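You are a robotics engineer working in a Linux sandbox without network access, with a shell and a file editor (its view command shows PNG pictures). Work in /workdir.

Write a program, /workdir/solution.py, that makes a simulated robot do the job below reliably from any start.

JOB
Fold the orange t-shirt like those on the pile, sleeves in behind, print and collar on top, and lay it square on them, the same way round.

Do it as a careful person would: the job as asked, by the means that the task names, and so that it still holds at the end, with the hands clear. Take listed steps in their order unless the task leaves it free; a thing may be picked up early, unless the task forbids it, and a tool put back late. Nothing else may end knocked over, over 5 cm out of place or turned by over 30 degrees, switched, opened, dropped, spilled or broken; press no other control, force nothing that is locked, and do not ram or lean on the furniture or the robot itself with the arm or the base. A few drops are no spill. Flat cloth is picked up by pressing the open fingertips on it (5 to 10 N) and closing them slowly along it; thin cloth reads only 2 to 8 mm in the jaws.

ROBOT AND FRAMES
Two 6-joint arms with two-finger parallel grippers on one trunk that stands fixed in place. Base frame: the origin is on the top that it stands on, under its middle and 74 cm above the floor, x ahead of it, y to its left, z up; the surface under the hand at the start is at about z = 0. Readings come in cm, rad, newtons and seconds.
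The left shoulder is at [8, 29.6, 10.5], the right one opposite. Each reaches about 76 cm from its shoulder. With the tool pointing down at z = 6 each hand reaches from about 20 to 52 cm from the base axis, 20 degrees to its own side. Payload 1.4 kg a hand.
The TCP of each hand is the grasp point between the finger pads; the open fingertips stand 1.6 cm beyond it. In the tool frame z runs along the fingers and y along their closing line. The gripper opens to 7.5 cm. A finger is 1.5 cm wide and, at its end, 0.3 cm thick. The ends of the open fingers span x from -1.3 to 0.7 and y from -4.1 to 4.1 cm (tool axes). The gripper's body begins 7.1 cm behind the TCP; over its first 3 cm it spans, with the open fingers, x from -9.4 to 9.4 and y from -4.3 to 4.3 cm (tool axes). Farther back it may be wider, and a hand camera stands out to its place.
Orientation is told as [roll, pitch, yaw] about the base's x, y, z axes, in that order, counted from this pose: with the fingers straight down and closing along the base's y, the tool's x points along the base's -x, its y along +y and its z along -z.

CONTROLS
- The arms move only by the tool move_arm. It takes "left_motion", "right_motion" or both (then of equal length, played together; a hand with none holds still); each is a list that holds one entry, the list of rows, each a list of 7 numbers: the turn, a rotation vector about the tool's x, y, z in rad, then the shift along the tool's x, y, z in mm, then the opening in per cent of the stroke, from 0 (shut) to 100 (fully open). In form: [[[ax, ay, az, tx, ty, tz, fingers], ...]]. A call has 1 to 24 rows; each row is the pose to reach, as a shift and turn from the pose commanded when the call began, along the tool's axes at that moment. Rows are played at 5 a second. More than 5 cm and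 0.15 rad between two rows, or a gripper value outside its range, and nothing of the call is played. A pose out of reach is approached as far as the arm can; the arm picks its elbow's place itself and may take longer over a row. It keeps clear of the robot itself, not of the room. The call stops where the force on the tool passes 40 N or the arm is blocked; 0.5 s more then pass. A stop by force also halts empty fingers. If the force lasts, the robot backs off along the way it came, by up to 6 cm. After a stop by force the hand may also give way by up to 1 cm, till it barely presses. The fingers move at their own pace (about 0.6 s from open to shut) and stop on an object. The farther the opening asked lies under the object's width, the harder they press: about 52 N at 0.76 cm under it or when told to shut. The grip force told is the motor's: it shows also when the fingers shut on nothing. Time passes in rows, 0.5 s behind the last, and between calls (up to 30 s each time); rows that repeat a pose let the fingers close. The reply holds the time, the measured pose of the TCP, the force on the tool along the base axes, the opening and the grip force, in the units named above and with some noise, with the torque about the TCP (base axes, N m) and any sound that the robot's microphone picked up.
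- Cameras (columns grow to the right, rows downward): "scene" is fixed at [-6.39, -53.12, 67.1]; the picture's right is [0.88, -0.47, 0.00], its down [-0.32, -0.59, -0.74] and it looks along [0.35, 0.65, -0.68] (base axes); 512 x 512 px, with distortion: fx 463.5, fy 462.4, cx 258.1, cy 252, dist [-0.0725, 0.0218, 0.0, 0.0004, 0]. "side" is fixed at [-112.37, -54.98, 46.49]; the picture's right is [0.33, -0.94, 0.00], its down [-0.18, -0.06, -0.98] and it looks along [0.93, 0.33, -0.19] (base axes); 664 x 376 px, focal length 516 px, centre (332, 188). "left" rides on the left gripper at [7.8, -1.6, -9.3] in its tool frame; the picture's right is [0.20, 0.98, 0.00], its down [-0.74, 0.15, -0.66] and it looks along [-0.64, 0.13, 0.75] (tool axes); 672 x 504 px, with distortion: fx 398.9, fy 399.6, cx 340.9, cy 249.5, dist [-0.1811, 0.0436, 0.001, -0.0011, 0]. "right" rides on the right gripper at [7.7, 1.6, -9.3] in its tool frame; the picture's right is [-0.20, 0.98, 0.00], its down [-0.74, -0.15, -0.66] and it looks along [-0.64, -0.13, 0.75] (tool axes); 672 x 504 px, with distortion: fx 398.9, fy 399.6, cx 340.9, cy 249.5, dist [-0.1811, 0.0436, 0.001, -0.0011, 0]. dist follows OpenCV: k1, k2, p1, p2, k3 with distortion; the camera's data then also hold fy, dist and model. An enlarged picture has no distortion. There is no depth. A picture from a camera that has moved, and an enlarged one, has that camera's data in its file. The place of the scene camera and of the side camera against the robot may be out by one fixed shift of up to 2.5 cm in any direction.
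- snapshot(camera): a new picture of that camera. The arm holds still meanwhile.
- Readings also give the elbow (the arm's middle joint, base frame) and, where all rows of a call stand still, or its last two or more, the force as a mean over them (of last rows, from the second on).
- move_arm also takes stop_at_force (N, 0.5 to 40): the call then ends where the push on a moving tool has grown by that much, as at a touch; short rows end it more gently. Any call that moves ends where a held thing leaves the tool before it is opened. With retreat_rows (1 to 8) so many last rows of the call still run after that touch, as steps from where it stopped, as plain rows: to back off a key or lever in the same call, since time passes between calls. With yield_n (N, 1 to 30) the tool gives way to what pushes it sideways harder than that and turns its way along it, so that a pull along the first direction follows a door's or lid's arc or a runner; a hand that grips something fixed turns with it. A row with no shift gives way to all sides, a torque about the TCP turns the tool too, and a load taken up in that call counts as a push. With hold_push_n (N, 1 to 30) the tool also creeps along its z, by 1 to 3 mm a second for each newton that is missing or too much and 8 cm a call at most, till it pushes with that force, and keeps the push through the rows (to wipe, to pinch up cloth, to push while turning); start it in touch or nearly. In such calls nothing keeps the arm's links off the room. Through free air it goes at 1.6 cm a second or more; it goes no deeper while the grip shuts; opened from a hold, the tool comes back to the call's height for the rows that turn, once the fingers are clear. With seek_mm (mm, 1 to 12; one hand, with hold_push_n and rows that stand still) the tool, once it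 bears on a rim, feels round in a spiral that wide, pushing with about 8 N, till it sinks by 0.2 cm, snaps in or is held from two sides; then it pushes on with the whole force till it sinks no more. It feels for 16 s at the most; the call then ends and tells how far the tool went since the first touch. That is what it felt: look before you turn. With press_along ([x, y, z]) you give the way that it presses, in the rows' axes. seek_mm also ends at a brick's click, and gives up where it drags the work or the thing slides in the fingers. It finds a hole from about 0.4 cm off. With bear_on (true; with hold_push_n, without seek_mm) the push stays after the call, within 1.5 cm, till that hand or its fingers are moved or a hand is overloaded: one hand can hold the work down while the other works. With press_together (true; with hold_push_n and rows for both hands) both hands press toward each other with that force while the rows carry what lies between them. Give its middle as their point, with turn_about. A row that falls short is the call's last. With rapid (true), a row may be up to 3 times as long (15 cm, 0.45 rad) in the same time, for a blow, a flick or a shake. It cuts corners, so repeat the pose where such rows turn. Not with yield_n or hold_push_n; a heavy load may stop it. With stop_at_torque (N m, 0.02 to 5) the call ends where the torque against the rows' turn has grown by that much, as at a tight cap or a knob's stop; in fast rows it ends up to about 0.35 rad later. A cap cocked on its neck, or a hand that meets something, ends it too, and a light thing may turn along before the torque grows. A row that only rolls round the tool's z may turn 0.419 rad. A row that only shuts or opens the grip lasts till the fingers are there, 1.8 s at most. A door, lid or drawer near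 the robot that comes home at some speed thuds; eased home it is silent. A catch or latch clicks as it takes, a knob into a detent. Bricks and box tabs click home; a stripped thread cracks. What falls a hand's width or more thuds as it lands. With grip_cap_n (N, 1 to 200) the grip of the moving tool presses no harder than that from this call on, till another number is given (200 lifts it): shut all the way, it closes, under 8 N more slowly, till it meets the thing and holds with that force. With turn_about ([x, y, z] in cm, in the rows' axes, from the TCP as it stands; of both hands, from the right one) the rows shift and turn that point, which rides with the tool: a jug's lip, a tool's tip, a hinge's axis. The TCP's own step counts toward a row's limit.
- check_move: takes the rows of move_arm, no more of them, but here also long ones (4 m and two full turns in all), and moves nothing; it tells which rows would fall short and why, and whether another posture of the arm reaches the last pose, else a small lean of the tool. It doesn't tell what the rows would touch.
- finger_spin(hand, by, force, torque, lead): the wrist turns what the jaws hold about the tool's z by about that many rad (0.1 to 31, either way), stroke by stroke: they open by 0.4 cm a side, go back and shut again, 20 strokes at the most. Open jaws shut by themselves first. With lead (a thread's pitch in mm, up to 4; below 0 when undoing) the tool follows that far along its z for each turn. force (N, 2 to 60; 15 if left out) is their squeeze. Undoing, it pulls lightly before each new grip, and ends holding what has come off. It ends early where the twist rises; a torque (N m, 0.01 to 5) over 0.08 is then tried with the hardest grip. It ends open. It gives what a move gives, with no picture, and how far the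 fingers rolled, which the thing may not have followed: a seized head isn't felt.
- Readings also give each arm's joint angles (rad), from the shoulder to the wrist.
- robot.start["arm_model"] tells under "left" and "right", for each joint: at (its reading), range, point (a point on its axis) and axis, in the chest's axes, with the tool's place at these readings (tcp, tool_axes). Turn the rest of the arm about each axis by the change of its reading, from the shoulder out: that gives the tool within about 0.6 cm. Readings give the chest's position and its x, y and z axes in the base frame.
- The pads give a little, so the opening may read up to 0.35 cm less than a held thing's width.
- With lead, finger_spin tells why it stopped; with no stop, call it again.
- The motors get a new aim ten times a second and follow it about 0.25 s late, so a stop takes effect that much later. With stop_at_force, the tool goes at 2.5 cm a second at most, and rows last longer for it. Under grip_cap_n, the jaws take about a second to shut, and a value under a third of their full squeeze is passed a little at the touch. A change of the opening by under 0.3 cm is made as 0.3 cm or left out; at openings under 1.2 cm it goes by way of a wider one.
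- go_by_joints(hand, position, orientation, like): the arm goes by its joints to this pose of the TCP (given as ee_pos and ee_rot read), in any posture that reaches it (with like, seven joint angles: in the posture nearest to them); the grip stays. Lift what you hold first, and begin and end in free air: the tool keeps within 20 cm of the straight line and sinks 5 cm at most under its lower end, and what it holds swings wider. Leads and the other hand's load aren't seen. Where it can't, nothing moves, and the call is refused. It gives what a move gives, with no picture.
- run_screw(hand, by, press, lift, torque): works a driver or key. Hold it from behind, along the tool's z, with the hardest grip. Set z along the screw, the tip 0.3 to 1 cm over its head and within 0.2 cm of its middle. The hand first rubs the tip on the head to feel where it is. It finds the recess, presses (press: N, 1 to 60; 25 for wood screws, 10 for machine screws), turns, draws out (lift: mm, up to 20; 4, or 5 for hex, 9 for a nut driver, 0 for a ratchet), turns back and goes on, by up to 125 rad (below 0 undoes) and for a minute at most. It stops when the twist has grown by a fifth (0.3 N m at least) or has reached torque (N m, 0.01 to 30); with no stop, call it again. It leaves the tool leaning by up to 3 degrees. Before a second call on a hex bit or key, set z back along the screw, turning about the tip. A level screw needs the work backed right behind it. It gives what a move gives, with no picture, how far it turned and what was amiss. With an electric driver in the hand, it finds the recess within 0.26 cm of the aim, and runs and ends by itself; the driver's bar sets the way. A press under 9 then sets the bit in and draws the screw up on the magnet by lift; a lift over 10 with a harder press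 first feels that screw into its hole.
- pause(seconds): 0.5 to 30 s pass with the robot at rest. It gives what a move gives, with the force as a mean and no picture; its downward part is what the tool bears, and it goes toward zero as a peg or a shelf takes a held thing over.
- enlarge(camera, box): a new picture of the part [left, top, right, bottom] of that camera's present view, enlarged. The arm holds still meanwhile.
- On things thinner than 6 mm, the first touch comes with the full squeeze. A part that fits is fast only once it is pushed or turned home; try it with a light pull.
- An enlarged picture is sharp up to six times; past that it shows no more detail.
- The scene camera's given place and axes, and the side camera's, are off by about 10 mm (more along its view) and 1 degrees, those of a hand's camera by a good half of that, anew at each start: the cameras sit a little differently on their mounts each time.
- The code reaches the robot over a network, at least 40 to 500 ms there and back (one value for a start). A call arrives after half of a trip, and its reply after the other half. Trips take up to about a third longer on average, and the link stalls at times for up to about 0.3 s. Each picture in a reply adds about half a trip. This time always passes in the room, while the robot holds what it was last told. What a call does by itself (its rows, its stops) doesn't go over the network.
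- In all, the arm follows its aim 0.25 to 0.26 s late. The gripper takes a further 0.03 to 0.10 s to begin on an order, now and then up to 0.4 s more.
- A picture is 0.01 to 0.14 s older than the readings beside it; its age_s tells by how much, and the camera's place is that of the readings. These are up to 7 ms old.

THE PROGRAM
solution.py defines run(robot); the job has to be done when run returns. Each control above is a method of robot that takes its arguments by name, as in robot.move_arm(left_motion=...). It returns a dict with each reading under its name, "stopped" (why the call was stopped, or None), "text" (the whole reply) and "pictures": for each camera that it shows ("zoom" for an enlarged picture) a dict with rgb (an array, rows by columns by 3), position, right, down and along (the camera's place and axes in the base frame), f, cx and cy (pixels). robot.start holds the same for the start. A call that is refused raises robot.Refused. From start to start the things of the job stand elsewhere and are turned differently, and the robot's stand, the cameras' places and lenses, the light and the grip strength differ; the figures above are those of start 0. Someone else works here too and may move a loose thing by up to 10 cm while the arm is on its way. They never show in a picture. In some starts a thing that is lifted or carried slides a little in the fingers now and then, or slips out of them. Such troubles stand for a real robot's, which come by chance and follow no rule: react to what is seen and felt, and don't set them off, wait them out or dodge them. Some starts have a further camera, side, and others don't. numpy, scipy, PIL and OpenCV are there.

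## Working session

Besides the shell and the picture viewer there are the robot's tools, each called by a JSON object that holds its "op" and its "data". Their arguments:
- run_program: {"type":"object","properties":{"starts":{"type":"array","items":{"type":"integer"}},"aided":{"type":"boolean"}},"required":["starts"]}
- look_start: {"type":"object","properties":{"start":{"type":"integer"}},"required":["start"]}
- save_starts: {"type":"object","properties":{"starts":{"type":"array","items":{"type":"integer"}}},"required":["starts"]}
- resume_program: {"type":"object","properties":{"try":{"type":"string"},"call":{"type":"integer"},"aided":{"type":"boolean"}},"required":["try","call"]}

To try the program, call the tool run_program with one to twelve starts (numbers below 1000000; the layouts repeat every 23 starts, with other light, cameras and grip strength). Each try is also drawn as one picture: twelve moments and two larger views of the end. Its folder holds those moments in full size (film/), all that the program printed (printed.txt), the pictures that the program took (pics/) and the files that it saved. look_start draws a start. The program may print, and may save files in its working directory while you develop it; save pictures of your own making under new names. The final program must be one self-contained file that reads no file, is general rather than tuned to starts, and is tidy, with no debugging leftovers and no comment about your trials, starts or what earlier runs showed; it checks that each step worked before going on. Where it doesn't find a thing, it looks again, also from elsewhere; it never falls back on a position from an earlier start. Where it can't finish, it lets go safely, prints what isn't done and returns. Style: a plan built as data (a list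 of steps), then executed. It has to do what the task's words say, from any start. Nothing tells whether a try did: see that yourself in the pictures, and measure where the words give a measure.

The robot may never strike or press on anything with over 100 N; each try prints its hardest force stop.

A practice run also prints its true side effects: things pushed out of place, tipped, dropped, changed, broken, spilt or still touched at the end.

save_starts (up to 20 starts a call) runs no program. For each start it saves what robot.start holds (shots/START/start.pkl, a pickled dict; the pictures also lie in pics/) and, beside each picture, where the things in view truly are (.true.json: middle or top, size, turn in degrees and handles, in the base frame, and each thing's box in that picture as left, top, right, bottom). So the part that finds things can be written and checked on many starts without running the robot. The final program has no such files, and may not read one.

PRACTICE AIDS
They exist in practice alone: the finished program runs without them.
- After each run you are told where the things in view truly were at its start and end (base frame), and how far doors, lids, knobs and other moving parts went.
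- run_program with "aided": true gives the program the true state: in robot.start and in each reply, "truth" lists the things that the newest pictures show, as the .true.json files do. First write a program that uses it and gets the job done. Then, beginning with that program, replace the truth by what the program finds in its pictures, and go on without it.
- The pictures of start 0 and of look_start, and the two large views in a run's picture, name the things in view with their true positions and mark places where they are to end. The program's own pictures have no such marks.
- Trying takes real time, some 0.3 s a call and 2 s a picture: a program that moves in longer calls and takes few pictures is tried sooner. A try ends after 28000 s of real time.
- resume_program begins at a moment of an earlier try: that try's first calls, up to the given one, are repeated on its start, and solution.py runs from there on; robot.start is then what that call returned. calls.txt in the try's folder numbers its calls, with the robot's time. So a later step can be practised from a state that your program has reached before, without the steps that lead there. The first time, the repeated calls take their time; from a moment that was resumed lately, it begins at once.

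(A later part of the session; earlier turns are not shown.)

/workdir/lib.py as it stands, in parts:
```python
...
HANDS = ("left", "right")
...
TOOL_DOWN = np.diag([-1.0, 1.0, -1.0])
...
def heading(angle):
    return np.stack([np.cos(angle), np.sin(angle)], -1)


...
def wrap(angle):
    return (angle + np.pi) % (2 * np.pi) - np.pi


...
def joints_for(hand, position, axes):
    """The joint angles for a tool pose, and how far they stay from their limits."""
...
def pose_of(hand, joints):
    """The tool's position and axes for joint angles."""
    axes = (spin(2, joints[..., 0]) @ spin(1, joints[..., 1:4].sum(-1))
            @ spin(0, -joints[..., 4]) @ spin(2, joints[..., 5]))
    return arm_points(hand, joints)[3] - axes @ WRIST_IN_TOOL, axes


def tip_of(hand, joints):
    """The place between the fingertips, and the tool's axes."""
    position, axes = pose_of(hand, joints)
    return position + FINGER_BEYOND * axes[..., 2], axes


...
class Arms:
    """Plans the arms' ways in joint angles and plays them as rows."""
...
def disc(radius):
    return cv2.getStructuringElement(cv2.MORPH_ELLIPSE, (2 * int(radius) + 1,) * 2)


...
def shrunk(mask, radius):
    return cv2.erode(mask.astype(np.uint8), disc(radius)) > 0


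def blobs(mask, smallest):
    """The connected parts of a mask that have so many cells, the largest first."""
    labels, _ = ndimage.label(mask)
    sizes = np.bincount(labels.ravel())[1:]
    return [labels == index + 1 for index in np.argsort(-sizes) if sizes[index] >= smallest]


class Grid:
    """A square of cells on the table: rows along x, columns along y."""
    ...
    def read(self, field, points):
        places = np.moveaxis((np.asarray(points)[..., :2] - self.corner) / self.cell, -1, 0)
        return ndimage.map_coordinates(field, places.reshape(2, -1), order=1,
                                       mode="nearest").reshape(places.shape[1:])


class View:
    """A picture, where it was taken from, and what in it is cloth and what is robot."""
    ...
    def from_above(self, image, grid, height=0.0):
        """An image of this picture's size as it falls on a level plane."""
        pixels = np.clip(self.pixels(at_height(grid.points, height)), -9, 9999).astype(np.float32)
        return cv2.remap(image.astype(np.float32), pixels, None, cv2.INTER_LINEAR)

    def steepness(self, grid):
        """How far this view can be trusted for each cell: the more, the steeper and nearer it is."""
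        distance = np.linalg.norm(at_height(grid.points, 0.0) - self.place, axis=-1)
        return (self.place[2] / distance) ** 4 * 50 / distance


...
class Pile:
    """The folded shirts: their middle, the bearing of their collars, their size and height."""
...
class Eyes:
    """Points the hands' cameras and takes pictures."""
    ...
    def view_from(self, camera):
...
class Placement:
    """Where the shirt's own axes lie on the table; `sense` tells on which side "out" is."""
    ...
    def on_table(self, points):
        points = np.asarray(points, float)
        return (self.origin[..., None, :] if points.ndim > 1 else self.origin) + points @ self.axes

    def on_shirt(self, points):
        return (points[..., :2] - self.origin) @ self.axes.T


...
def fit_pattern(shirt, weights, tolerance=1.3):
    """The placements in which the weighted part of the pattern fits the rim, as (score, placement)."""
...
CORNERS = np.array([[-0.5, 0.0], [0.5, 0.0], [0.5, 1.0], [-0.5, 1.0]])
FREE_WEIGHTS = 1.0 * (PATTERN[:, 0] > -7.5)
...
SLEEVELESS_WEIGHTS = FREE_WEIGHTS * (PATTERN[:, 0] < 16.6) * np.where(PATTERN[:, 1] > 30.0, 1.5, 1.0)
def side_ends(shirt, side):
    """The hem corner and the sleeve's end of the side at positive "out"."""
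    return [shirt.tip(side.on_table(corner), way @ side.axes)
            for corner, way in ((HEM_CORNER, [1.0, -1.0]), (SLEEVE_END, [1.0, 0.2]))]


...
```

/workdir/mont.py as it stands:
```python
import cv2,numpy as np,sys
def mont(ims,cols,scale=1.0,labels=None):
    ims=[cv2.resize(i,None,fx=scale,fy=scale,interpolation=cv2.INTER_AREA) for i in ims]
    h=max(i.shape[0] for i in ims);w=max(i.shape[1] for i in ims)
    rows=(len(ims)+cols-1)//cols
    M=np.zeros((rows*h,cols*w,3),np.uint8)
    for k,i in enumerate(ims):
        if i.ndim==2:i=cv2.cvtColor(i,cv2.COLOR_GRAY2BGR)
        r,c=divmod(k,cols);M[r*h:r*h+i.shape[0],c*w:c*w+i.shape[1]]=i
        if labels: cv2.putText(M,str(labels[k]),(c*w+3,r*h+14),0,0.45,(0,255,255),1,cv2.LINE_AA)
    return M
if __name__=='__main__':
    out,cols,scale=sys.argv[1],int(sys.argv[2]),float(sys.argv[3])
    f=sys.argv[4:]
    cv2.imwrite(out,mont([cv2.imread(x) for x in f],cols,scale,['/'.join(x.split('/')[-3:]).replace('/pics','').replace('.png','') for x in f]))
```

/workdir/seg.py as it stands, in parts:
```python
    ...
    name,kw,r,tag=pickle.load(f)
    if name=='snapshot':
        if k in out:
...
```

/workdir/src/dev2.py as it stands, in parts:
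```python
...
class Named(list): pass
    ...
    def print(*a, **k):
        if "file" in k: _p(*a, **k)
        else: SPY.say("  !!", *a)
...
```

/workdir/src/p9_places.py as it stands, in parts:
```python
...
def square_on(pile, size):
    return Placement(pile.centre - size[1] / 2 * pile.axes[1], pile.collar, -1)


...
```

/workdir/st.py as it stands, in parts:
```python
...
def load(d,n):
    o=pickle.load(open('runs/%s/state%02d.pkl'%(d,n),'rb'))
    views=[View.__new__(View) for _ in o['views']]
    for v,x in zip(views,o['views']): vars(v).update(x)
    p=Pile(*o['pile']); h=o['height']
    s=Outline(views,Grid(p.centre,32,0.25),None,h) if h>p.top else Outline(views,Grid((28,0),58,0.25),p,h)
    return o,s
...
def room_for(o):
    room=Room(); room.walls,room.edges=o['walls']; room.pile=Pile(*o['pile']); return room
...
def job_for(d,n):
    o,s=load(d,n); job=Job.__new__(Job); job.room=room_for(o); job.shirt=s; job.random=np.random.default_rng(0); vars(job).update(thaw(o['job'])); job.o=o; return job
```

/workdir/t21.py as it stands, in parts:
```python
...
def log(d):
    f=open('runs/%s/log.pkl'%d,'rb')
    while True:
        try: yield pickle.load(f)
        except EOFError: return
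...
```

```bash
cd /workdir && export OMP_NUM_THREADS=1 && cat > t33.py <<'E'
from st import *
def top(views,c,half,cell,h,power=6):
    g=Grid(c,half,cell); acc=0; ws=1e-12
    for v in views:
        w=(v.steepness(g)**power*(v.from_above(v.clear,g,h)>0.99))[...,None]; acc=acc+w*v.from_above(v.rgb,g,h); ws=ws+w
    im=np.ascontiguousarray((acc/ws)[::-1,::-1,::-1].astype(np.uint8)); n=len(im)-1
    return im,lambda p:(n-((np.asarray(p)[...,:2]-g.corner)/g.cell)[...,::-1]).round().astype(np.int32)
if __name__=='__main__':
  for d in sorted(glob.glob('runs/03[67]_start*')):
    o=pickle.load(open(d+'/state00.pkl','rb')); p=Pile(*o['pile']); q=o['piles'][-1]; ax=heading(np.radians(q['yaw']+np.array([0,90])))
    print('L%d'%(int(d.split('start')[1])%23),(p.centre-q['centre'][:2])@ax.T,'%.0f'%np.degrees(wrap(p.collar-np.radians(q['yaw']+90))),p.size,'%.1f'%p.top,end=' | ')
  print(o['piles'])
  for k,n in((69,9),(70,8),(73,15),(79,5),(82,8),(278,7),(75,4),(78,11),(78,13),(78,16),(85,16),(91,13),(73,13),(72,6)):
    job=job_for('037_start%d'%k,n); s=job.shirt
    sc,side=fit_pattern(s,FREE_WEIGHTS)[0]; sc2,side=fit_pattern(s,SLEEVELESS_WEIGHTS)[0]; sh=Placement(side.origin,side.collar,-side.sense); out,up=sh.on_shirt(s.rim).T
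    W=lambda out,up,sg:np.array([(sg*out[np.abs(up-u)<1]).max() for u in(3,12,22,32,40)])
    print(k,n,'%.2f %.2f'%(sc,sc2),job.side_on_top,'w%.1f'%job.width,side.on_shirt(np.array(side_ends(s,side))).ravel(),'fold',W(out,up,1),end=' ')
    if k not in(75,78,85,91,72) and n!=13:
        s=load('037_start%d'%k,n+1)[1]; out,up=sh.on_shirt(s.rim).T; print('->',W(out,up,1),W(out,up,-1),end='')
    print()
E
python3 t33.py
```

```text
L21 [ 0.7 -0.3] -87 [20.8 22.3] 4.0 | L1 [ 0.1 -0.3] -0 [22.6 20.8] 4.6 | L13 [ 0.3 -0.1] 2 [22.6 21.2] 4.0 | L14 [ 0.2 -0.4] -3 [21.7 21.2] 2.8 | L15 [-0.3 -0.1] 2 [21.8 20.6] 4.0 | L0 [-0.6 -0.6] -2 [22.7 21.3] 3.8 | L2 [ 0.6 -0.2] 3 [22.5 20.8] 4.0 | L4 [0.3 1.5] 2 [22.2 20.9] 4.0 | L6 [1.1 1.5] 1 [21.3 21.7] 1.0 | L9 [-0.4 -1.2] 0 [21.7 22. ] 4.0 | L10 [ 0.6 -0.5] -2 [22.  20.5] 4.0 | L19 [-0.2  2.3] 2 [22.1 21.5] 3.4 | L2 [0.4 0. ] 1 [22.2 20.8] 4.0 | L0 [-0.8 -0.5] -2 [22.7 21.3] 3.4 | L1 [ 0.1 -0.4] -0 [22.2 20.6] 4.2 | L3 [0.9 0.4] 1 [21.8 21.6] 2.6 | L4 [0.5 1.5] 4 [22.1 20.8] 4.0 | L5 [-0.1 -0.9] -2 [22. 21.] 3.2 | L6 [1.  1.4] 3 [21.3 21.3] 3.4 | L9 [-0.3 -0.9] 2 [21.8 21.4] 4.0 | L10 [ 0.4 -0.4] 1 [21.9 20.5] 4.0 | L13 [0.4 0. ] 2 [21.9 21. ] 4.0 | L16 [-0.6 -2.3] -1 [22.  21.3] 4.0 | L22 [-0.5 -0.4] 0 [21.4 21.4] 3.2 | [{'name': 'folded orange t-shirt', 'centre': [39.1, -35.3, 3.1], 'size': [21.5, 24.4, 2.1], 'yaw': -43.0, 'tilt': 0, 'foot_top_z': [2.1, 4.1]}, {'name': 'folded orange t-shirt', 'centre': [38.6, -35.1, 1.0], 'size': [21.5, 24.4, 2.1], 'yaw': -45.0, 'tilt': 0, 'foot_top_z': [-0.2, 2.2]}]
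69 9 0.82 0.88 True w22.2 [16.8 -0.9 25.  34.1] fold [ 9.  10.1 11.  11.2 11.1] -> [ 9.  10.1 11.  11.5 11.6] [13.2 13.  11.9 10.8 10.3]
70 8 0.88 0.90 True w21.7 [15.4  0.3 25.2 35.1] fold [10.5 11.1 11.4 11.4 11.3] -> [10.2 10.4 10.5 10.4 10.3] [10.6 12.5 12.  11.2 10.3]
73 15 0.77 0.91 True w21.6 [16.   0.7 24.1 32.5] fold [10.2 10.9 11.  11.  11.3] -> [ 9.1 10.2 10.2 10.3 10.7] [11.7 12.1 10.9  9.9  9.4]
79 5 0.91 0.93 True w21.4 [16.7  0.  25.3 35.3] fold [11.6 11.4 11.7 11.4 11. ] -> [12.4 11.9 12.3 12.1 12.1] [10.2 11.5 10.9 10.2  9.4]
82 8 0.78 0.91 True w21.4 [15.8  0.8 23.9 33.3] fold [10.4 10.1  9.8 10.1  9.7] -> [ 9.5  9.8  9.8 10.1  9.5] [12.6 13.5 11.7  9.6  8.7]
278 7 0.77 0.87 True w21.7 [16.   0.8 25.6 32.2] fold [11.7 12.  11.5 10.8 10.2] -> [11.7 12.  11.4 10.6 10.5] [11.1 12.3 12.1 11.6 11. ]
75 4 0.84 0.91 True w20.8 [16.   0.3 25.7 33.7] fold [10.3 10.6 10.7 10.2  9.9] 
78 11 0.82 0.86 True w21.3 [15.6 -0.1 25.4 34.6] fold [ 8.4  9.4 10.6 11.3 12. ] 
78 13 0.64 0.86 True w21.3 [15.8  0.8 23.1 31.2] fold [11.5 11.5 11.1 10.4  9.7] 
78 16 0.80 0.88 False w21.3 [16.2  0.4 25.2 33.2] fold [12.2 11.6 11.5 11.  10.1] 
85 16 0.54 0.73 True w21.5 [16.1  1.3 23.8 30.9] fold [ 9.8 14.3  9.8  9.2  8.3] 
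91 13 0.76 0.91 True w20.9 [16.1  0.3 22.9 34.8] fold [10.2  9.8  9.4  9.1  8.2] 
73 13 0.84 0.91 True w21.6 [16.4 -0.2 25.4 34. ] fold [8.3 9.  9.8 9.9 9.9] 
72 6 0.85 0.86 True w21.3 [15.2  0.8 25.8 36.4] fold [ 7.   9.  10.  11.2 12.4] 
```

```bash
cd /workdir && cat src/p3_pictures.py src/p4_survey.py; ls *.py | tr '\n' ' '; df -h . | tail -1
```

```text
# ---------------------------------------------------------------- pictures

def gripper_outline(hand):
    """Where the open gripper stands in its camera's picture, in units of the focal length."""
    outline = np.array([[-0.30, -0.23], [-0.19, -0.21], [-0.31, 0.46], [0.13, 0.40], [0.19, -0.11],
                        [0.33, -0.13], [0.72, 0.36], [0.86, 0.70], [0.86, 1.3], [-0.90, 1.3],
                        [-0.95, 0.33], [-0.50, -0.03]])
    return outline * [SIDE[hand], 1.0]


def inside(polygon, points):
    """Which of the points lie in a polygon."""
    result = np.zeros(points.shape[:-1], bool)
    x, y = points[..., 0], points[..., 1]
    for (x0, y0), (x1, y1) in zip(polygon, np.roll(polygon, 1, 0)):
        if y0 != y1:
            result ^= ((y0 > y) != (y1 > y)) & (x < x0 + (y - y0) * (x1 - x0) / (y1 - y0))
    return result


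def disc(radius):
    return cv2.getStructuringElement(cv2.MORPH_ELLIPSE, (2 * int(radius) + 1,) * 2)


def grown(mask, radius):
    return cv2.dilate(mask.astype(np.uint8), disc(radius)) > 0


def shrunk(mask, radius):
    return cv2.erode(mask.astype(np.uint8), disc(radius)) > 0


def blobs(mask, smallest):
    """The connected parts of a mask that have so many cells, the largest first."""
    labels, _ = ndimage.label(mask)
    sizes = np.bincount(labels.ravel())[1:]
    return [labels == index + 1 for index in np.argsort(-sizes) if sizes[index] >= smallest]


class Grid:
    """A square of cells on the table: rows along x, columns along y."""

    def __init__(self, centre, radius, cell):
        self.cell, self.corner = cell, np.asarray(centre, float)[:2] - radius
        steps = np.arange(0, 2 * radius, cell)
        self.points = self.corner + np.stack(np.meshgrid(steps, steps, indexing="ij"), -1)

    def read(self, field, points):
        places = np.moveaxis((np.asarray(points)[..., :2] - self.corner) / self.cell, -1, 0)
        return ndimage.map_coordinates(field, places.reshape(2, -1), order=1,
                                       mode="nearest").reshape(places.shape[1:])


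class View:
    """A picture, where it was taken from, and what in it is cloth and what is robot."""

    def __init__(self, picture, camera, joints):
        self.rgb, self.camera, self.joints = picture["rgb"], camera, joints
        self.place = np.array(picture["position"], float)
        self.frame = np.stack([picture["right"], picture["down"], picture["along"]], 1)
        self.focal = np.array([picture["f"], picture.get("fy", picture["f"])])
        self.middle = np.array([picture["cx"], picture["cy"]])
        self.lens = np.array(picture.get("dist", np.zeros(5)), float)

    def straighten(self, pixels):
        """Pixels as directions in the camera's axes, at a depth of one."""
        bent = flat = (pixels - self.middle) / self.focal
        for _ in range(12):
            flat = flat + bent - self.bend(flat)
        return at_height(flat, 1.0)

    def bend(self, flat):
        square = np.minimum((flat ** 2).sum(-1, keepdims=True), 3.0)
        k1, k2, p1, p2 = self.lens[:4]
        return flat * (1 + k1 * square + k2 * square ** 2 + 2 * (flat @ [p2, p1])[..., None]) + square * [p2, p1]

    def pixels(self, points):
        seen = (points - self.place) @ self.frame
        return self.bend(seen[..., :2] / np.maximum(seen[..., 2:], 1e-2)) * self.focal + self.middle

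    def rays(self, pixels):
        return unit(self.straighten(pixels)) @ self.frame.T

    def sort_pixels(self, balls, radii):
        """Tell cloth, table and wall apart, leaving out the robot, which is given as balls."""
        rows, columns = self.rgb.shape[:2]
        flat = self.straighten(np.stack(np.meshgrid(np.arange(1.5, columns, 4), np.arange(1.5, rows, 4)), -1))
        rays, toward = unit(flat) @ self.frame.T, balls - self.place

        def full(mask):
            return cv2.resize(mask.astype(np.uint8), (columns, rows), interpolation=cv2.INTER_NEAREST) > 0

        robot = full((rays @ toward.T > np.sqrt(np.maximum((toward ** 2).sum(1) - radii ** 2, 1.0))).any(-1))
        red, green, blue = np.moveaxis(cv2.GaussianBlur(self.rgb.astype(np.float32), (0, 0), 1.0) + 2, -1, 0)
        orange = (red > 1.55 * green) & (red > 1.9 * blue) & (red > blue + 22)
        light = np.percentile(green[~orange][::7], 85) if (~orange).any() else 255.0
        if self.camera in HANDS:
            fingers = inside(gripper_outline(self.camera), flat[..., :2])
            fingers = full(shrunk(fingers, 7)) | grown(full(grown(fingers, 8)) & (red < np.where(orange, 0.25, 0.55) * light), 4)
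            robot, orange = robot | fingers, orange & ~fingers
        self.cloth = grown(shrunk(orange, 1), 1)
        self.clear = ~robot | self.cloth
        self.green, self.warmth = green, np.log(np.sqrt(red * green) / blue)

    def from_above(self, image, grid, height=0.0):
        """An image of this picture's size as it falls on a level plane."""
        pixels = np.clip(self.pixels(at_height(grid.points, height)), -9, 9999).astype(np.float32)
        return cv2.remap(image.astype(np.float32), pixels, None, cv2.INTER_LINEAR)

    def steepness(self, grid):
        """How far this view can be trusted for each cell: the more, the steeper and nearer it is."""
        distance = np.linalg.norm(at_height(grid.points, 0.0) - self.place, axis=-1)
        return (self.place[2] / distance) ** 4 * 50 / distance


# ---------------------------------------------------------------- what the pictures tell of the room

def best_line(points, votes, angles):
    """The line, as (normal, offset), that has the largest sum of votes beyond it, and that sum."""
    best = (None, 0.0)
    for normal in heading(angles):
        along = points @ normal
        beyond = np.bincount((2 * np.maximum(along, 0)).astype(int), votes, 40)[::-1].cumsum()[::-1]
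        index = 8 + beyond[8:].argmax()
        if beyond[index] > best[1]:
            best = (normal, index / 2), beyond[index]
    return best


def find_table(views):
    """The wall, which is of a warmer colour than the table, and the table's other edges."""
    grid = Grid((15, 0), 90, 1.0)
    table, wall, seen = np.zeros((3,) + grid.points.shape[:2])
    home = np.linalg.norm(grid.points - [18, -8], axis=-1) < 42
    for camera in {view.camera for view in views}:
        weight, green, warmth = np.swapaxes([
            [(view.from_above(view.clear & ~grown(ndimage.binary_fill_holes(view.cloth), 12), grid) > 0.9)
             * view.steepness(grid) ** 0.4, view.from_above(view.green, grid), view.from_above(view.warmth, grid)]
            for view in views if view.camera == camera], 0, 1)
        sample = home & (weight > 0)
        if sample.sum() > 20:
            bright = green > 0.55 * np.percentile(green[sample], 70)
            warm = np.clip((warmth - np.percentile(warmth[sample & bright], 30) - 0.05) / 0.06, 0, 1)
            table += (weight * bright * (1 - warm)).sum(0)
            wall += (weight * bright * warm).sum(0)
            seen += weight.sum(0)
    known = (seen > 0) & (np.linalg.norm(grid.points - [15, 0], axis=-1) < 90)
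    points, table, wall, seen = grid.points[known], table[known], wall[known], seen[known]
    line, support = best_line(points, wall - table, np.radians(np.arange(-120, 121)))
    if support < 30:
        return [], []
    edges = [best_line(points, (seen - 2 * table) * (points @ line[0] < line[1]),
                       bearing(line[0]) + np.radians(turn + np.arange(-2, 3))) for turn in (90, 180, 270)]
    return [line], [edge for edge, support in edges if support > 15]


def skew(v):
    return np.cross(v[..., None, :], -np.eye(3))


def feature_tracks(views):
    """Spots of the scene that three or more views show: their directions by spot and view."""
    sift, equalize = cv2.SIFT_create(900, contrastThreshold=0.02), cv2.createCLAHE(2.0, (4, 4))
    spots = []
    for view in views:
        grey = equalize.apply(cv2.GaussianBlur(np.ascontiguousarray(view.rgb[..., 0]), (0, 0), 0.8))
        keys, codes = sift.detectAndCompute(grey, (grown(view.cloth, 12) & shrunk(view.clear, 6)).astype(np.uint8))
        pixels = np.array([key.pt for key in keys]).reshape(-1, 2)
        codes = np.zeros((0, 128)) if codes is None else np.sqrt(codes / codes.sum(1, keepdims=True))
        rays = view.rays(pixels)
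        spots.append((view.straighten(pixels)[:, :2], codes,
                      view.place + rays * (3.0 - view.place[2]) / np.minimum(rays[:, 2:], -0.01)))
    pairs = []
    for (i, (flat, codes, ground)), (j, (flat_j, codes_j, ground_j)) in itertools.combinations(enumerate(spots), 2):
        if min(len(flat), len(flat_j)) < 10:
            continue
        unlike = np.sqrt(np.abs(2 - 2 * codes @ codes_j.T))
        unlike[np.linalg.norm(ground[:, None] - ground_j, axis=-1) > 10] = 1.0
        mate, nearest = unlike.argmin(1), np.partition(unlike, 1, axis=1)
        own = np.flatnonzero((nearest[:, 0] < np.minimum(0.85 * nearest[:, 1], 0.45))
                             & (unlike.argmin(0)[mate] == np.arange(len(mate))))
        if len(own) >= 10:
            agree = cv2.findHomography(flat[own], flat_j[mate[own]], cv2.RANSAC, 0.025)[1].ravel() > 0
            if agree.sum() >= 9:
                pairs.append([((i, a), (j, mate[a])) for a in own[agree]])
    tracks = {}
    for first, second in itertools.chain(*sorted(pairs, key=len, reverse=True)):
        track, other = (tracks.setdefault(key, dict([key])) for key in (first, second))
        if not track.keys() & other.keys():
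            track.update(other)
            tracks.update(dict.fromkeys(other.items(), track))
    tracks = [track for track in {id(track): track for track in tracks.values()}.values() if len(track) > 2]
    directions, seen = np.zeros((len(tracks), len(views), 2)), np.zeros((len(tracks), len(views)), bool)
    points = np.zeros((len(tracks), 3))
    for row, track in enumerate(tracks):
        for i, a in track.items():
            directions[row, i], seen[row, i] = spots[i][0][a], True
            points[row] += spots[i][2][a] / len(track)
    return directions, seen, points


ERROR_SPREAD = np.array([0.02, 0.008, 0.008, 0.045, 0.035, 0.035, 0.55, 0.35, 0.55, 0.007, 0.007, 0.007])
VIEW_SPREAD = np.array([0.1, 0.1, 0.1, 0.003, 0.003, 0.003])


def find_errors(views):
    """Bundle adjustment: for each hand, by how much its joints and its camera's mount are misread.

    Also tells how ill the views fit that: about one if all is well."""
    directions, seen, points = feature_tracks(views)
    if len(points) < 20:
        return dict.fromkeys(HANDS, np.zeros(12)), np.inf
    effect = np.zeros((len(views), 6, 2, 12))
    for index, view in enumerate(views):
        joints, columns = view.joints[view.camera], effect[index, :, HANDS.index(view.camera)]
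        position, axes = pose_of(view.camera, joints)
        positions, turned = pose_of(view.camera, joints + 1e-4 * np.eye(6))
        turns = Rotation.from_matrix(turned @ axes.T).as_rotvec()
        columns[:, :6] = np.c_[positions - position + np.cross(turns, view.place - position), turns].T / 1e-4
        columns[:3, 6:9] = columns[3:, 9:] = axes
    effect, variance = effect.reshape(-1, 24), np.tile(ERROR_SPREAD, 2) ** 2
    prior = np.linalg.inv(effect * variance @ effect.T + np.diag(np.tile(VIEW_SPREAD, len(views)) ** 2))
    shifts = np.zeros((len(views), 6))
    for noise in np.geomspace(0.08, 0.003, 22):
        frames = Rotation.from_rotvec(shifts[:, 3:]).as_matrix() @ [view.frame for view in views]
        toward = points[:, None] - [view.place for view in views] - shifts[:, :3]
        local = np.einsum("tvi,vij->tvj", toward, frames)
        flat = local[..., :2] / local[..., 2:]
        miss = flat - directions
        weight = seen / np.sqrt(noise ** 2 + (miss ** 2).sum(-1))
        by_point = np.swapaxes(frames[..., :2] - frames[..., 2:] * flat[:, :, None], -1, -2)
        by_point *= (weight / local[..., 2])[..., None, None]
        by_view = np.concatenate([-by_point, by_point @ skew(toward)], -1)
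        miss *= weight[..., None]
        inverse = np.linalg.inv(np.einsum("tvki,tvkj->tij", by_point, by_point) + 0.01 * np.eye(3))
        link = np.einsum("tvki,tvkj->tvij", by_view, by_point).reshape(len(points), -1, 3)
        pull = np.einsum("tvki,tvk->ti", by_point, miss)
        matrix = (linalg.block_diag(*np.einsum("tvki,tvkj->vij", by_view, by_view))
                  - np.tensordot(link @ inverse, link, ([0, 2], [0, 2])))
        slope = np.einsum("tvki,tvk->vi", by_view, miss).ravel() - np.einsum("tij,tj->i", link @ inverse, pull)
        step = -np.linalg.solve(matrix + prior, slope + prior @ shifts.ravel())
        shifts += step.reshape(-1, 6)
        points -= np.clip(np.einsum("tij,tj->ti", inverse, pull + step @ link), -3, 3)
    errors = variance * (effect.T @ prior @ shifts.ravel())
    fitted = (seen & (np.linalg.norm(flat - directions, axis=-1) < 0.006)).sum(0) >= 12
    if min(sum(fit for fit, view in zip(fitted, views) if view.camera == hand) for hand in HANDS) < 4:
        return dict(zip(HANDS, errors.reshape(2, 12))), np.inf
    return dict(zip(HANDS, errors.reshape(2, 12))), shifts.ravel() @ prior @ shifts.ravel() / (4 * fitted.sum())
an1.py cal0.py dry.py dry2.py dry3.py ed.py fake.py k0.py k1.py lg.py lib.py m23.py maps.py mont.py outl.py pairs.py rooms.py seg.py seq.py sfm1.py sfm2.py sfm3.py sfm4.py sfm5.py sheet.py sim.py solution.py st.py t1.py t10.py t11.py t12.py t13.py t14.py t15.py t16.py t17.py t18.py t19.py t2.py t20.py t21.py t22.py t23.py t24.py t25.py t26.py t27.py t28.py t29.py t3.py t30.py t31.py t32.py t33.py t34.py t35.py t4.py t5.py t6.py t7.py t8.py t9.py tk.py tl.py tr.py tv.py why.py /dev/vda        252G   12G   70G  15% /
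```

```bash
cd /workdir && export OMP_NUM_THREADS=1 && cat > u1.py <<'E'
from st import *
for d in sorted(glob.glob('runs/037_start*')):
    R={'left':[],'right':[]}
    for f in sorted(glob.glob(d+'/state*.pkl'))[:9]:
        o=pickle.load(open(f,'rb')); q=max(o['piles'],key=lambda q:q['centre'][2]); ax=heading(np.radians(q['yaw']+np.array([0,90]))); c=np.array(q['centre'][:2])
        if o['height']>4: break
        g=Grid(c-4*ax[1],7.5,0.15)
        for x in o['views']:
            v=View.__new__(View); vars(v).update(x)
            ok=np.linalg.norm(g.points-(c-4*ax[1]),axis=-1)<6.5
            b=v.from_above(v.rgb[...,2]/(v.rgb[...,0]+3.),g,4.1); inside_=v.from_above(np.ones(v.clear.shape),g,4.1)
            if inside_[ok].mean()<0.99 or v.from_above(v.clear,g,4.1)[ok].mean()<0.88: continue
            P=blobs(shrunk(ndimage.binary_fill_holes((b>0.5)&ok),8),300)
            if P: R[v.camera].append(np.r_[(g.points[P[0]].mean(0)-c)@ax.T,np.degrees(np.arctan2(np.linalg.norm(v.place[:2]-c),v.place[2]-4))])
    print('L%d'%(int(d.split('start')[1])%23),*['%s n%d %s sd%s'%(h[0],len(r),np.median(r,0),np.std(r,0)[:2]) for h,r in R.items() if r],'yaw',*[np.degrees(o['arms']['misread'][h][[0,1,2]]) for h in HANDS])
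E
python3 u1.py
```

```text
L2 l n1 [-1.7 -5.2 58.8] sd[0. 0.] yaw [0.3 0.4 0.3] [ 1.4  0.4 -0. ]
L0 l n2 [-1. -4. 55.] sd[0.3 0.1] yaw [ 0.1  0.1 -0.2] [-0.6 -0.  -0. ]
L1 yaw [-1.  -0.2 -0.1] [-0.7  0.3 -0.1]
L3 l n5 [-1.  -3.4 50.6] sd[0.2 0.3] yaw [-0.6  0.4 -0.2] [ 0.2  0.2 -0.2]
L4 yaw [ 1.4  0.2 -0.1] [ 1.5  0.5 -0.1]
L5 l n16 [-1.5 -5.  46.4] sd[0.2 0.4] yaw [-0.9  0.7  0.1] [-0.3  0.4  0.1]
L6 l n1 [-0.9 -1.8 52.1] sd[0. 0.] yaw [-0.7  0.8 -0.1] [0.8 0.3 0. ]
L9 l n2 [-1.1 -4.6 48. ] sd[0.1 0.4] r n1 [-1.9 -4.8 33.2] sd[0. 0.] yaw [-0.   0.7 -0. ] [-0.7  0.5  0.3]
L10 yaw [-0.6  0.4 -0.1] [-0.1  0.3  0.2]
L13 yaw [0.3 0.7 0.1] [ 0.6  0.4 -0.3]
L16 l n4 [-2.5 -5.8 50.7] sd[0.1 0.2] yaw [-2.   0.3 -0.3] [-1.5  0.2  0.2]
L22 yaw [ 0.7  0.4 -0.2] [-0.6  0.1  0.3]
```

```bash
cd /workdir && export OMP_NUM_THREADS=1 && cat > sv.py <<'E'
# rebuild the survey's views of a run from its log
from st import *
from t33 import top
def survey_views(d):
    f=open('runs/%s/log.pkl'%d,'rb'); o=pickle.load(open('runs/%s/state00.pkl'%d,'rb'))
    def un(r):
        for p in r['pictures'].values():
            if 'png' in p: p['rgb']=cv2.imdecode(p['png'],1)
        return r
    class R: pass
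    rb=R(); rb.start=un(pickle.load(f)[2]); arms=Arms(rb,room_for(o)); eyes=Eyes(rb,arms); arms.misread=o['arms']['misread']; eyes.mount_error=o['mount']; V=[]
    while True:
        name,k,r,tag=pickle.load(f)
        if tag!='survey': break
        if name=='pause': arms.reading=r
        if name=='snapshot': rb.snapshot=lambda camera:un(r); V.append(eyes.view_from(k['camera']))
    return o,V[1:]
if __name__=='__main__':
    I=[]
    for d in sorted(glob.glob('runs/03[4567]_start*')):
        k=int(d.split('start')[1])
        if k%23 in(21,12) or d[5:8]=='036' and k%23 in (6,19,14):
            o,V=survey_views(d[5:]); p=Pile(*o['pile']); q=max(o['piles'],key=lambda q:q['centre'][2]); im,px=top(V,p.centre,20,0.1,4.0)
            Q=Pile(np.array(q['centre'][:2]),np.radians(q['yaw']+90),np.array([21.5,24.4]),4)
            for P,c in((p,(255,255,0)),(Q,(0,255,0))): cv2.polylines(im,[px(square_on(P,P.size).on_table(CORNERS*P.size))],True,c,1)
            cv2.putText(im,'%s L%d %d'%(d[5:],k%23,len(V)),(3,14),0,.5,(0,255,255)); I.append(im); print(d,k%23,np.degrees(wrap(p.collar-Q.collar)).round())
    import mont; cv2.imwrite('v/m.png',mont.mont(I,4))
E
rm -f v/m.png; python3 sv.py
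```

```text
runs/035_start12 12 -2.0
runs/036_start21 21 -89.0
runs/036_start37 14 -5.0
runs/036_start52 6 -1.0
runs/036_start65 19 -1.0
```

View /workdir/v/m.png

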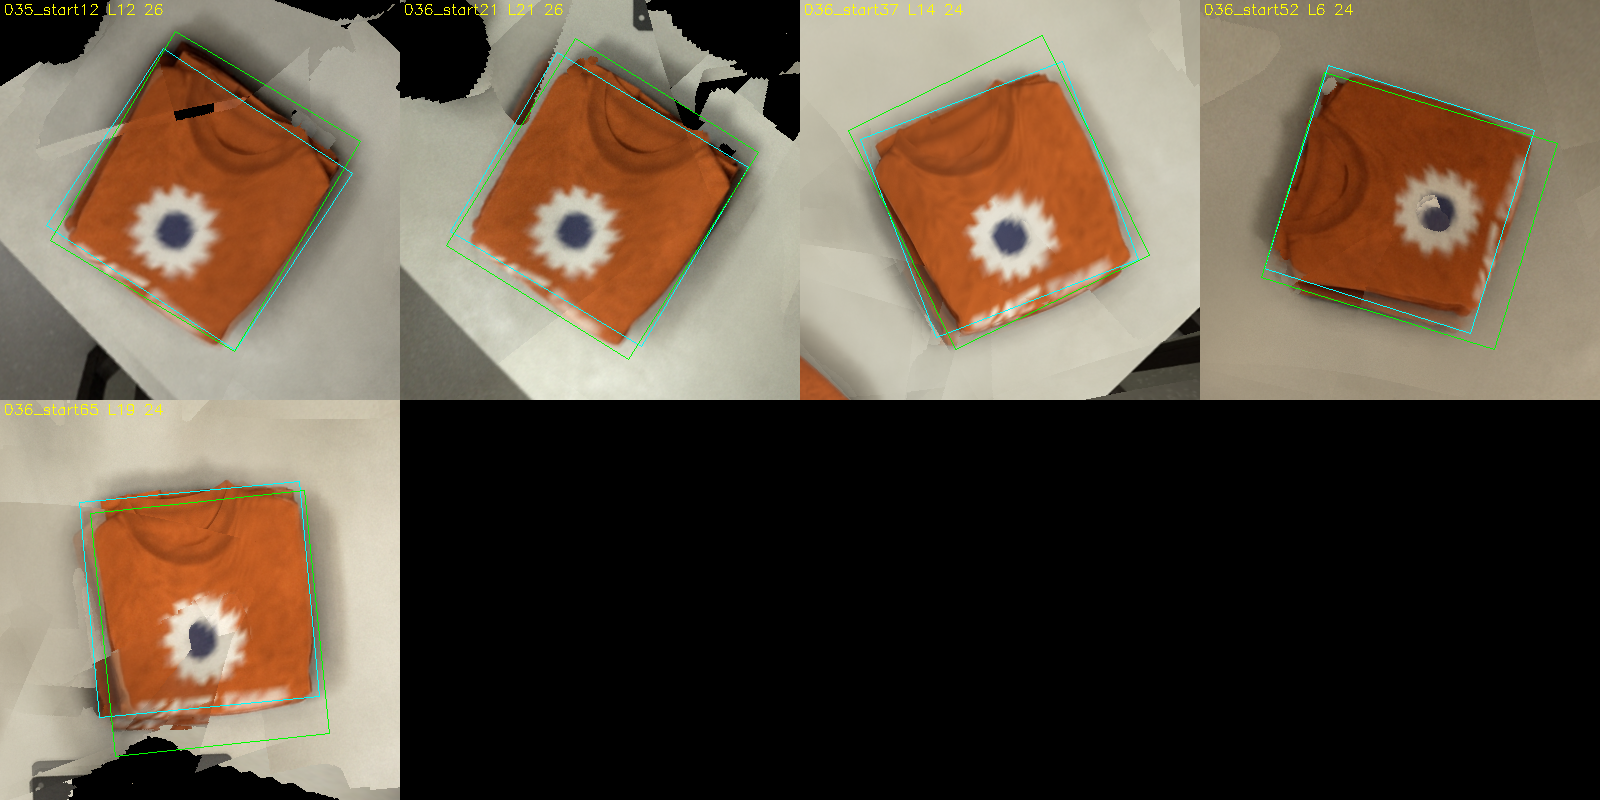

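```bash
cd /workdir && export OMP_NUM_THREADS=1 && cat > u2.py <<'E'
from st import *
import mont
I=[]
for k,n in((69,13),(69,14),(79,7),(278,9),(70,10),(70,11),(79,8),(79,9)):
    o,s=load('037_start%d'%k,n); g=Grid(s.centre,15,0.125); h=s.height+0.7
    V=sorted(s.views,key=lambda v:-(v.from_above(v.clear,g,h)*v.steepness(g)**.3).mean())[:2]
    for v in V:
        im=v.from_above(v.rgb,g,h); red=np.log(cv2.GaussianBlur(im[...,0],(0,0),1)+5); cl=v.from_above(shrunk(v.cloth,2),g,h)>.99
        red=np.where(cl,red,np.median(red[cl]))
        dark=cv2.morphologyEx(red,cv2.MORPH_CLOSE,disc(10))-red; m=cl&(s.grid.read(s.depth,g.points)>1.0)
        x=(np.clip(dark*m/0.5,0,1)*255).astype(np.uint8)
        I+=[np.ascontiguousarray(im[::-1,::-1,::-1]).astype(np.uint8),np.ascontiguousarray(x[::-1,::-1])]
        cv2.putText(I[-1],'%d.%d %.1f %.1f %.1f'%(k,n,*[((dark>t)&m).sum()*g.cell**2 for t in(.15,.25,.35)]),(3,14),0,.5,255)
cv2.imwrite('v/m.png',mont.mont(I,8))
E
rm -f v/m.png; python3 u2.py
```

```text
(no output)
```

View /workdir/v/m.png

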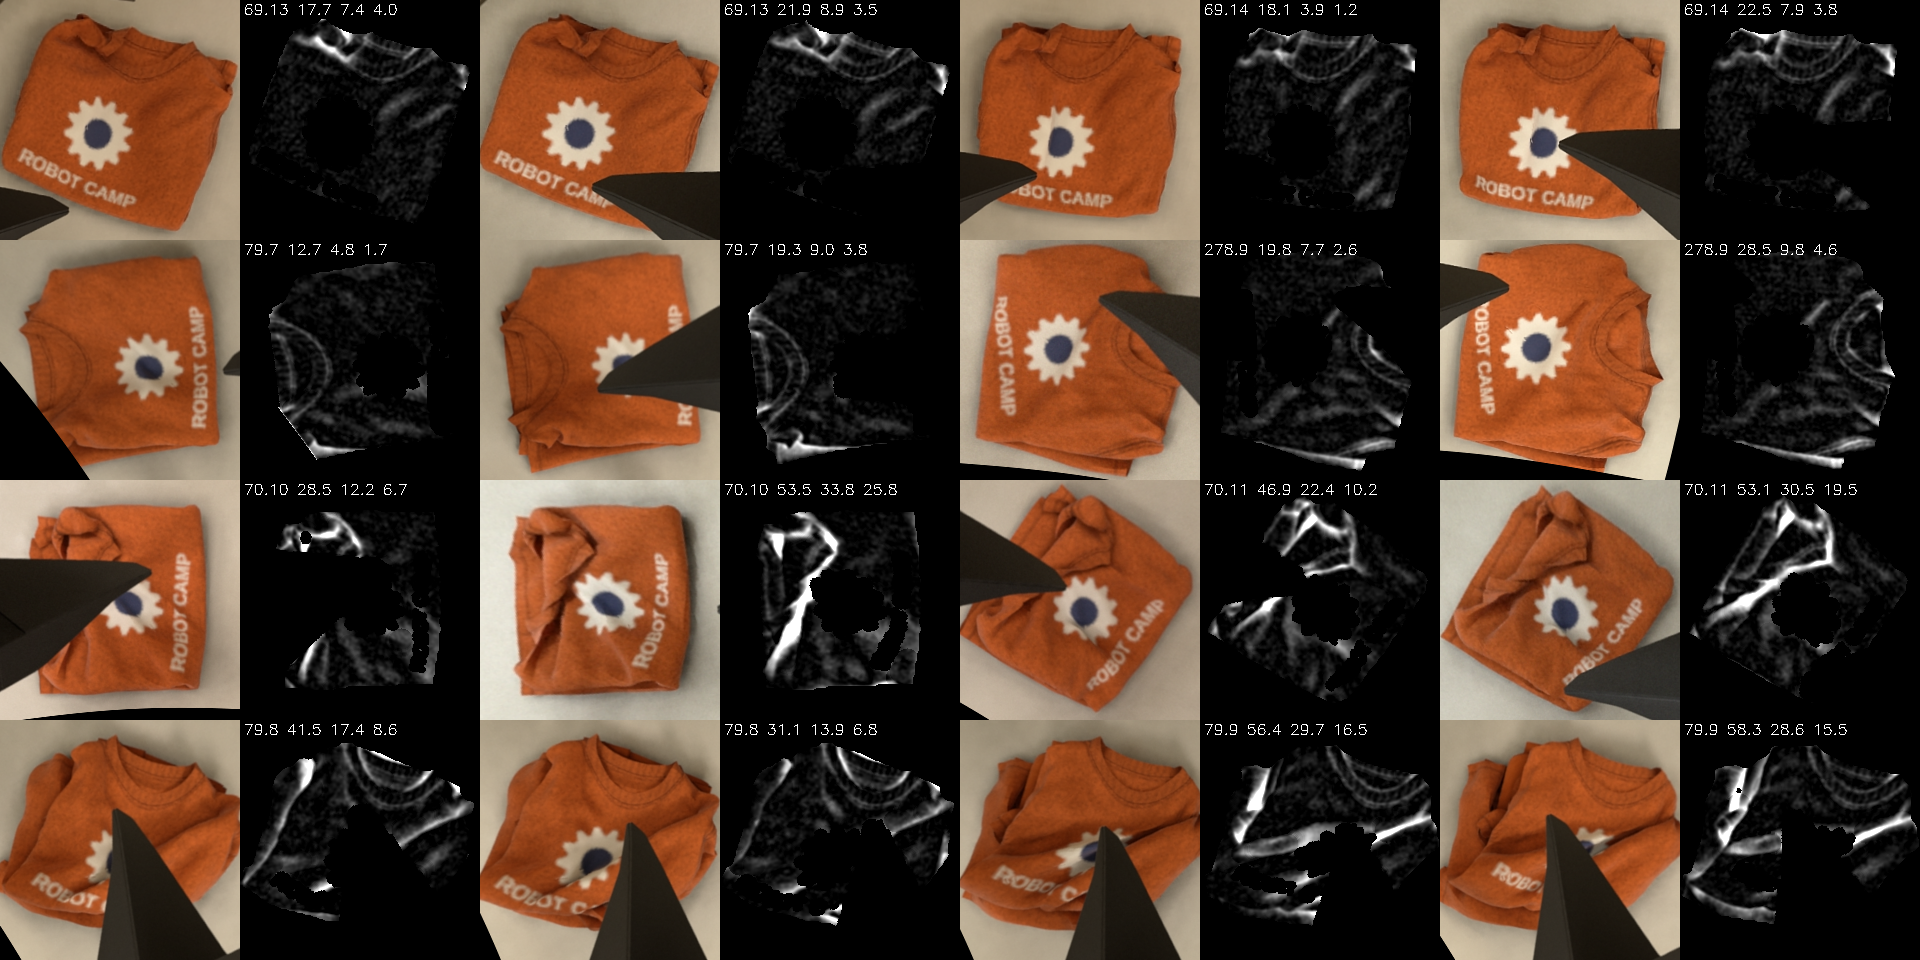

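```bash
cd /workdir && export OMP_NUM_THREADS=1 && cat > u3.py <<'E'
from st import *
np.set_printoptions(precision=2)
T=[];P=[]
for d in sorted(glob.glob('runs/037_start*')):
    mis=pickle.load(open(d+'/state00.pkl','rb'))['arms']['misread']; f=open(d+'/log.pkl','rb'); L=[]
    while True:
        try: name,k,r,tag=pickle.load(f)
        except EOFError: break
        r.pop('pictures'); 
        if name=='move_arm' and tag=='work': L.append((k,r))
    J=lambda r,h:joints_for(h,np.array(r[h+'_ee_pos']),Rotation.from_euler('xyz',r[h+'_ee_rot']).as_matrix()@TOOL_DOWN)[0]+mis[h]
    for i in range(1,len(L)-1):
        (k0,r0),(k,r),(k2,r2)=L[i-1:i+2]
        for h in HANDS:
            if h+'_motion' not in k: continue
            s0,s=r0['state'],r['state']; rows=k[h+'_motion'][0]
            if len(rows)==1 and np.abs(s['bias'][h]-s0['bias'][h]).max()>0 and np.abs(s['bias'][h]).max()>0:
                q=s['joints'][h]; T.append((q-J(r0,h),q-J(r,h),s['lead'][h]-s0['lead'][h],s0['bias'][h],[np.linalg.norm(tip_of(h,J(x,h))[0]-tip_of(h,q)[0]) for x in(r0,r)]*3))
            if len(rows)==7 and rows[-1][6]==0 and rows[0][6]>20:
                ax=pose_of(h,J(r,h))[1]; P.append((r2[h+'_width'],np.degrees(np.arccos(-ax[2,2])),np.degrees(np.arcsin(ax[2,1])),r0[h+'_force'][2],r[h+'_force'][2],tip_of(h,J(r,h))[0][2],ax[2,0]))
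T=np.array(T); P=np.array(P); print(len(T),'before/after',T[:,4,:2].mean(0),'bias sd',T[:,3].std(0)*100)
for j in range(6):
    rev=T[:,2,j]!=0; g=lambda m:((T[m,0,j]-T[m,1,j])@T[m,0,j]/(T[m,0,j]@T[m,0,j]+1e-12))
    print(j,'rev n%d e%.3f->%.3f gain %.2f'%(rev.sum(),T[rev,0,j].std(),T[rev,1,j].std(),g(rev)),'plain e%.3f->%.3f gain %.2f'%(T[~rev,0,j].std(),T[~rev,1,j].std(),g(~rev)))
print(len(P)); print(P[P[:,0]<0.08]); print(np.percentile(P,[10,50,90],axis=0))
E
python3 u3.py 2>&1 | grep -v Warn
```

```text
198 before/after [0.63 0.54] bias sd [0.47 1.08 0.87 1.   0.7  1.05]
0 rev n51 e0.011->0.005 gain 1.16 plain e0.004->0.003 gain 0.59
1 rev n42 e0.009->0.006 gain 0.50 plain e0.016->0.007 gain 0.86
2 rev n58 e0.009->0.007 gain 0.58 plain e0.009->0.007 gain 1.26
3 rev n50 e0.008->0.006 gain -0.11 plain e0.011->0.008 gain 1.84
4 rev n78 e0.013->0.004 gain 0.89 plain e0.003->0.003 gain 0.46
5 rev n83 e0.017->0.004 gain 1.13 plain e0.006->0.003 gain 0.83
340
[[ 0.   19.73  0.6  12.2  12.6   0.2   0.34]
 [ 0.   12.61 -0.34 13.4  13.    0.44  0.22]
 [ 0.    3.52 -0.42 11.5   9.1   0.37  0.06]
 [ 0.04  1.59  1.22  9.2  10.8   0.24 -0.02]
 [ 0.    4.9   0.61  8.7  10.2  -0.2  -0.08]
 [ 0.    1.06 -1.01  9.8   9.8   0.09 -0.01]
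 [ 0.    7.77 -0.85 10.1  10.5   0.14  0.13]
 [ 0.    1.35 -1.33  8.9   9.    0.15  0.  ]
 [ 0.   10.84  0.43  9.7  13.    0.06  0.19]
 [ 0.   31.1   0.63 12.5  11.9   0.52 -0.52]
 [ 0.06 11.78  0.35 11.1  11.    0.31  0.2 ]
 [ 0.   15.93  0.74 12.4  11.3   0.34  0.27]
 [ 0.    1.35  0.38 17.3  19.3   0.67  0.02]]
[[ 0.2   0.65 -1.31  7.5   5.7  -0.1  -0.29]
 [ 0.3   3.78 -0.05  9.75  9.3   0.21 -0.01]
 [ 0.44 22.16  1.27 13.2  12.8   0.58  0.27]]
```

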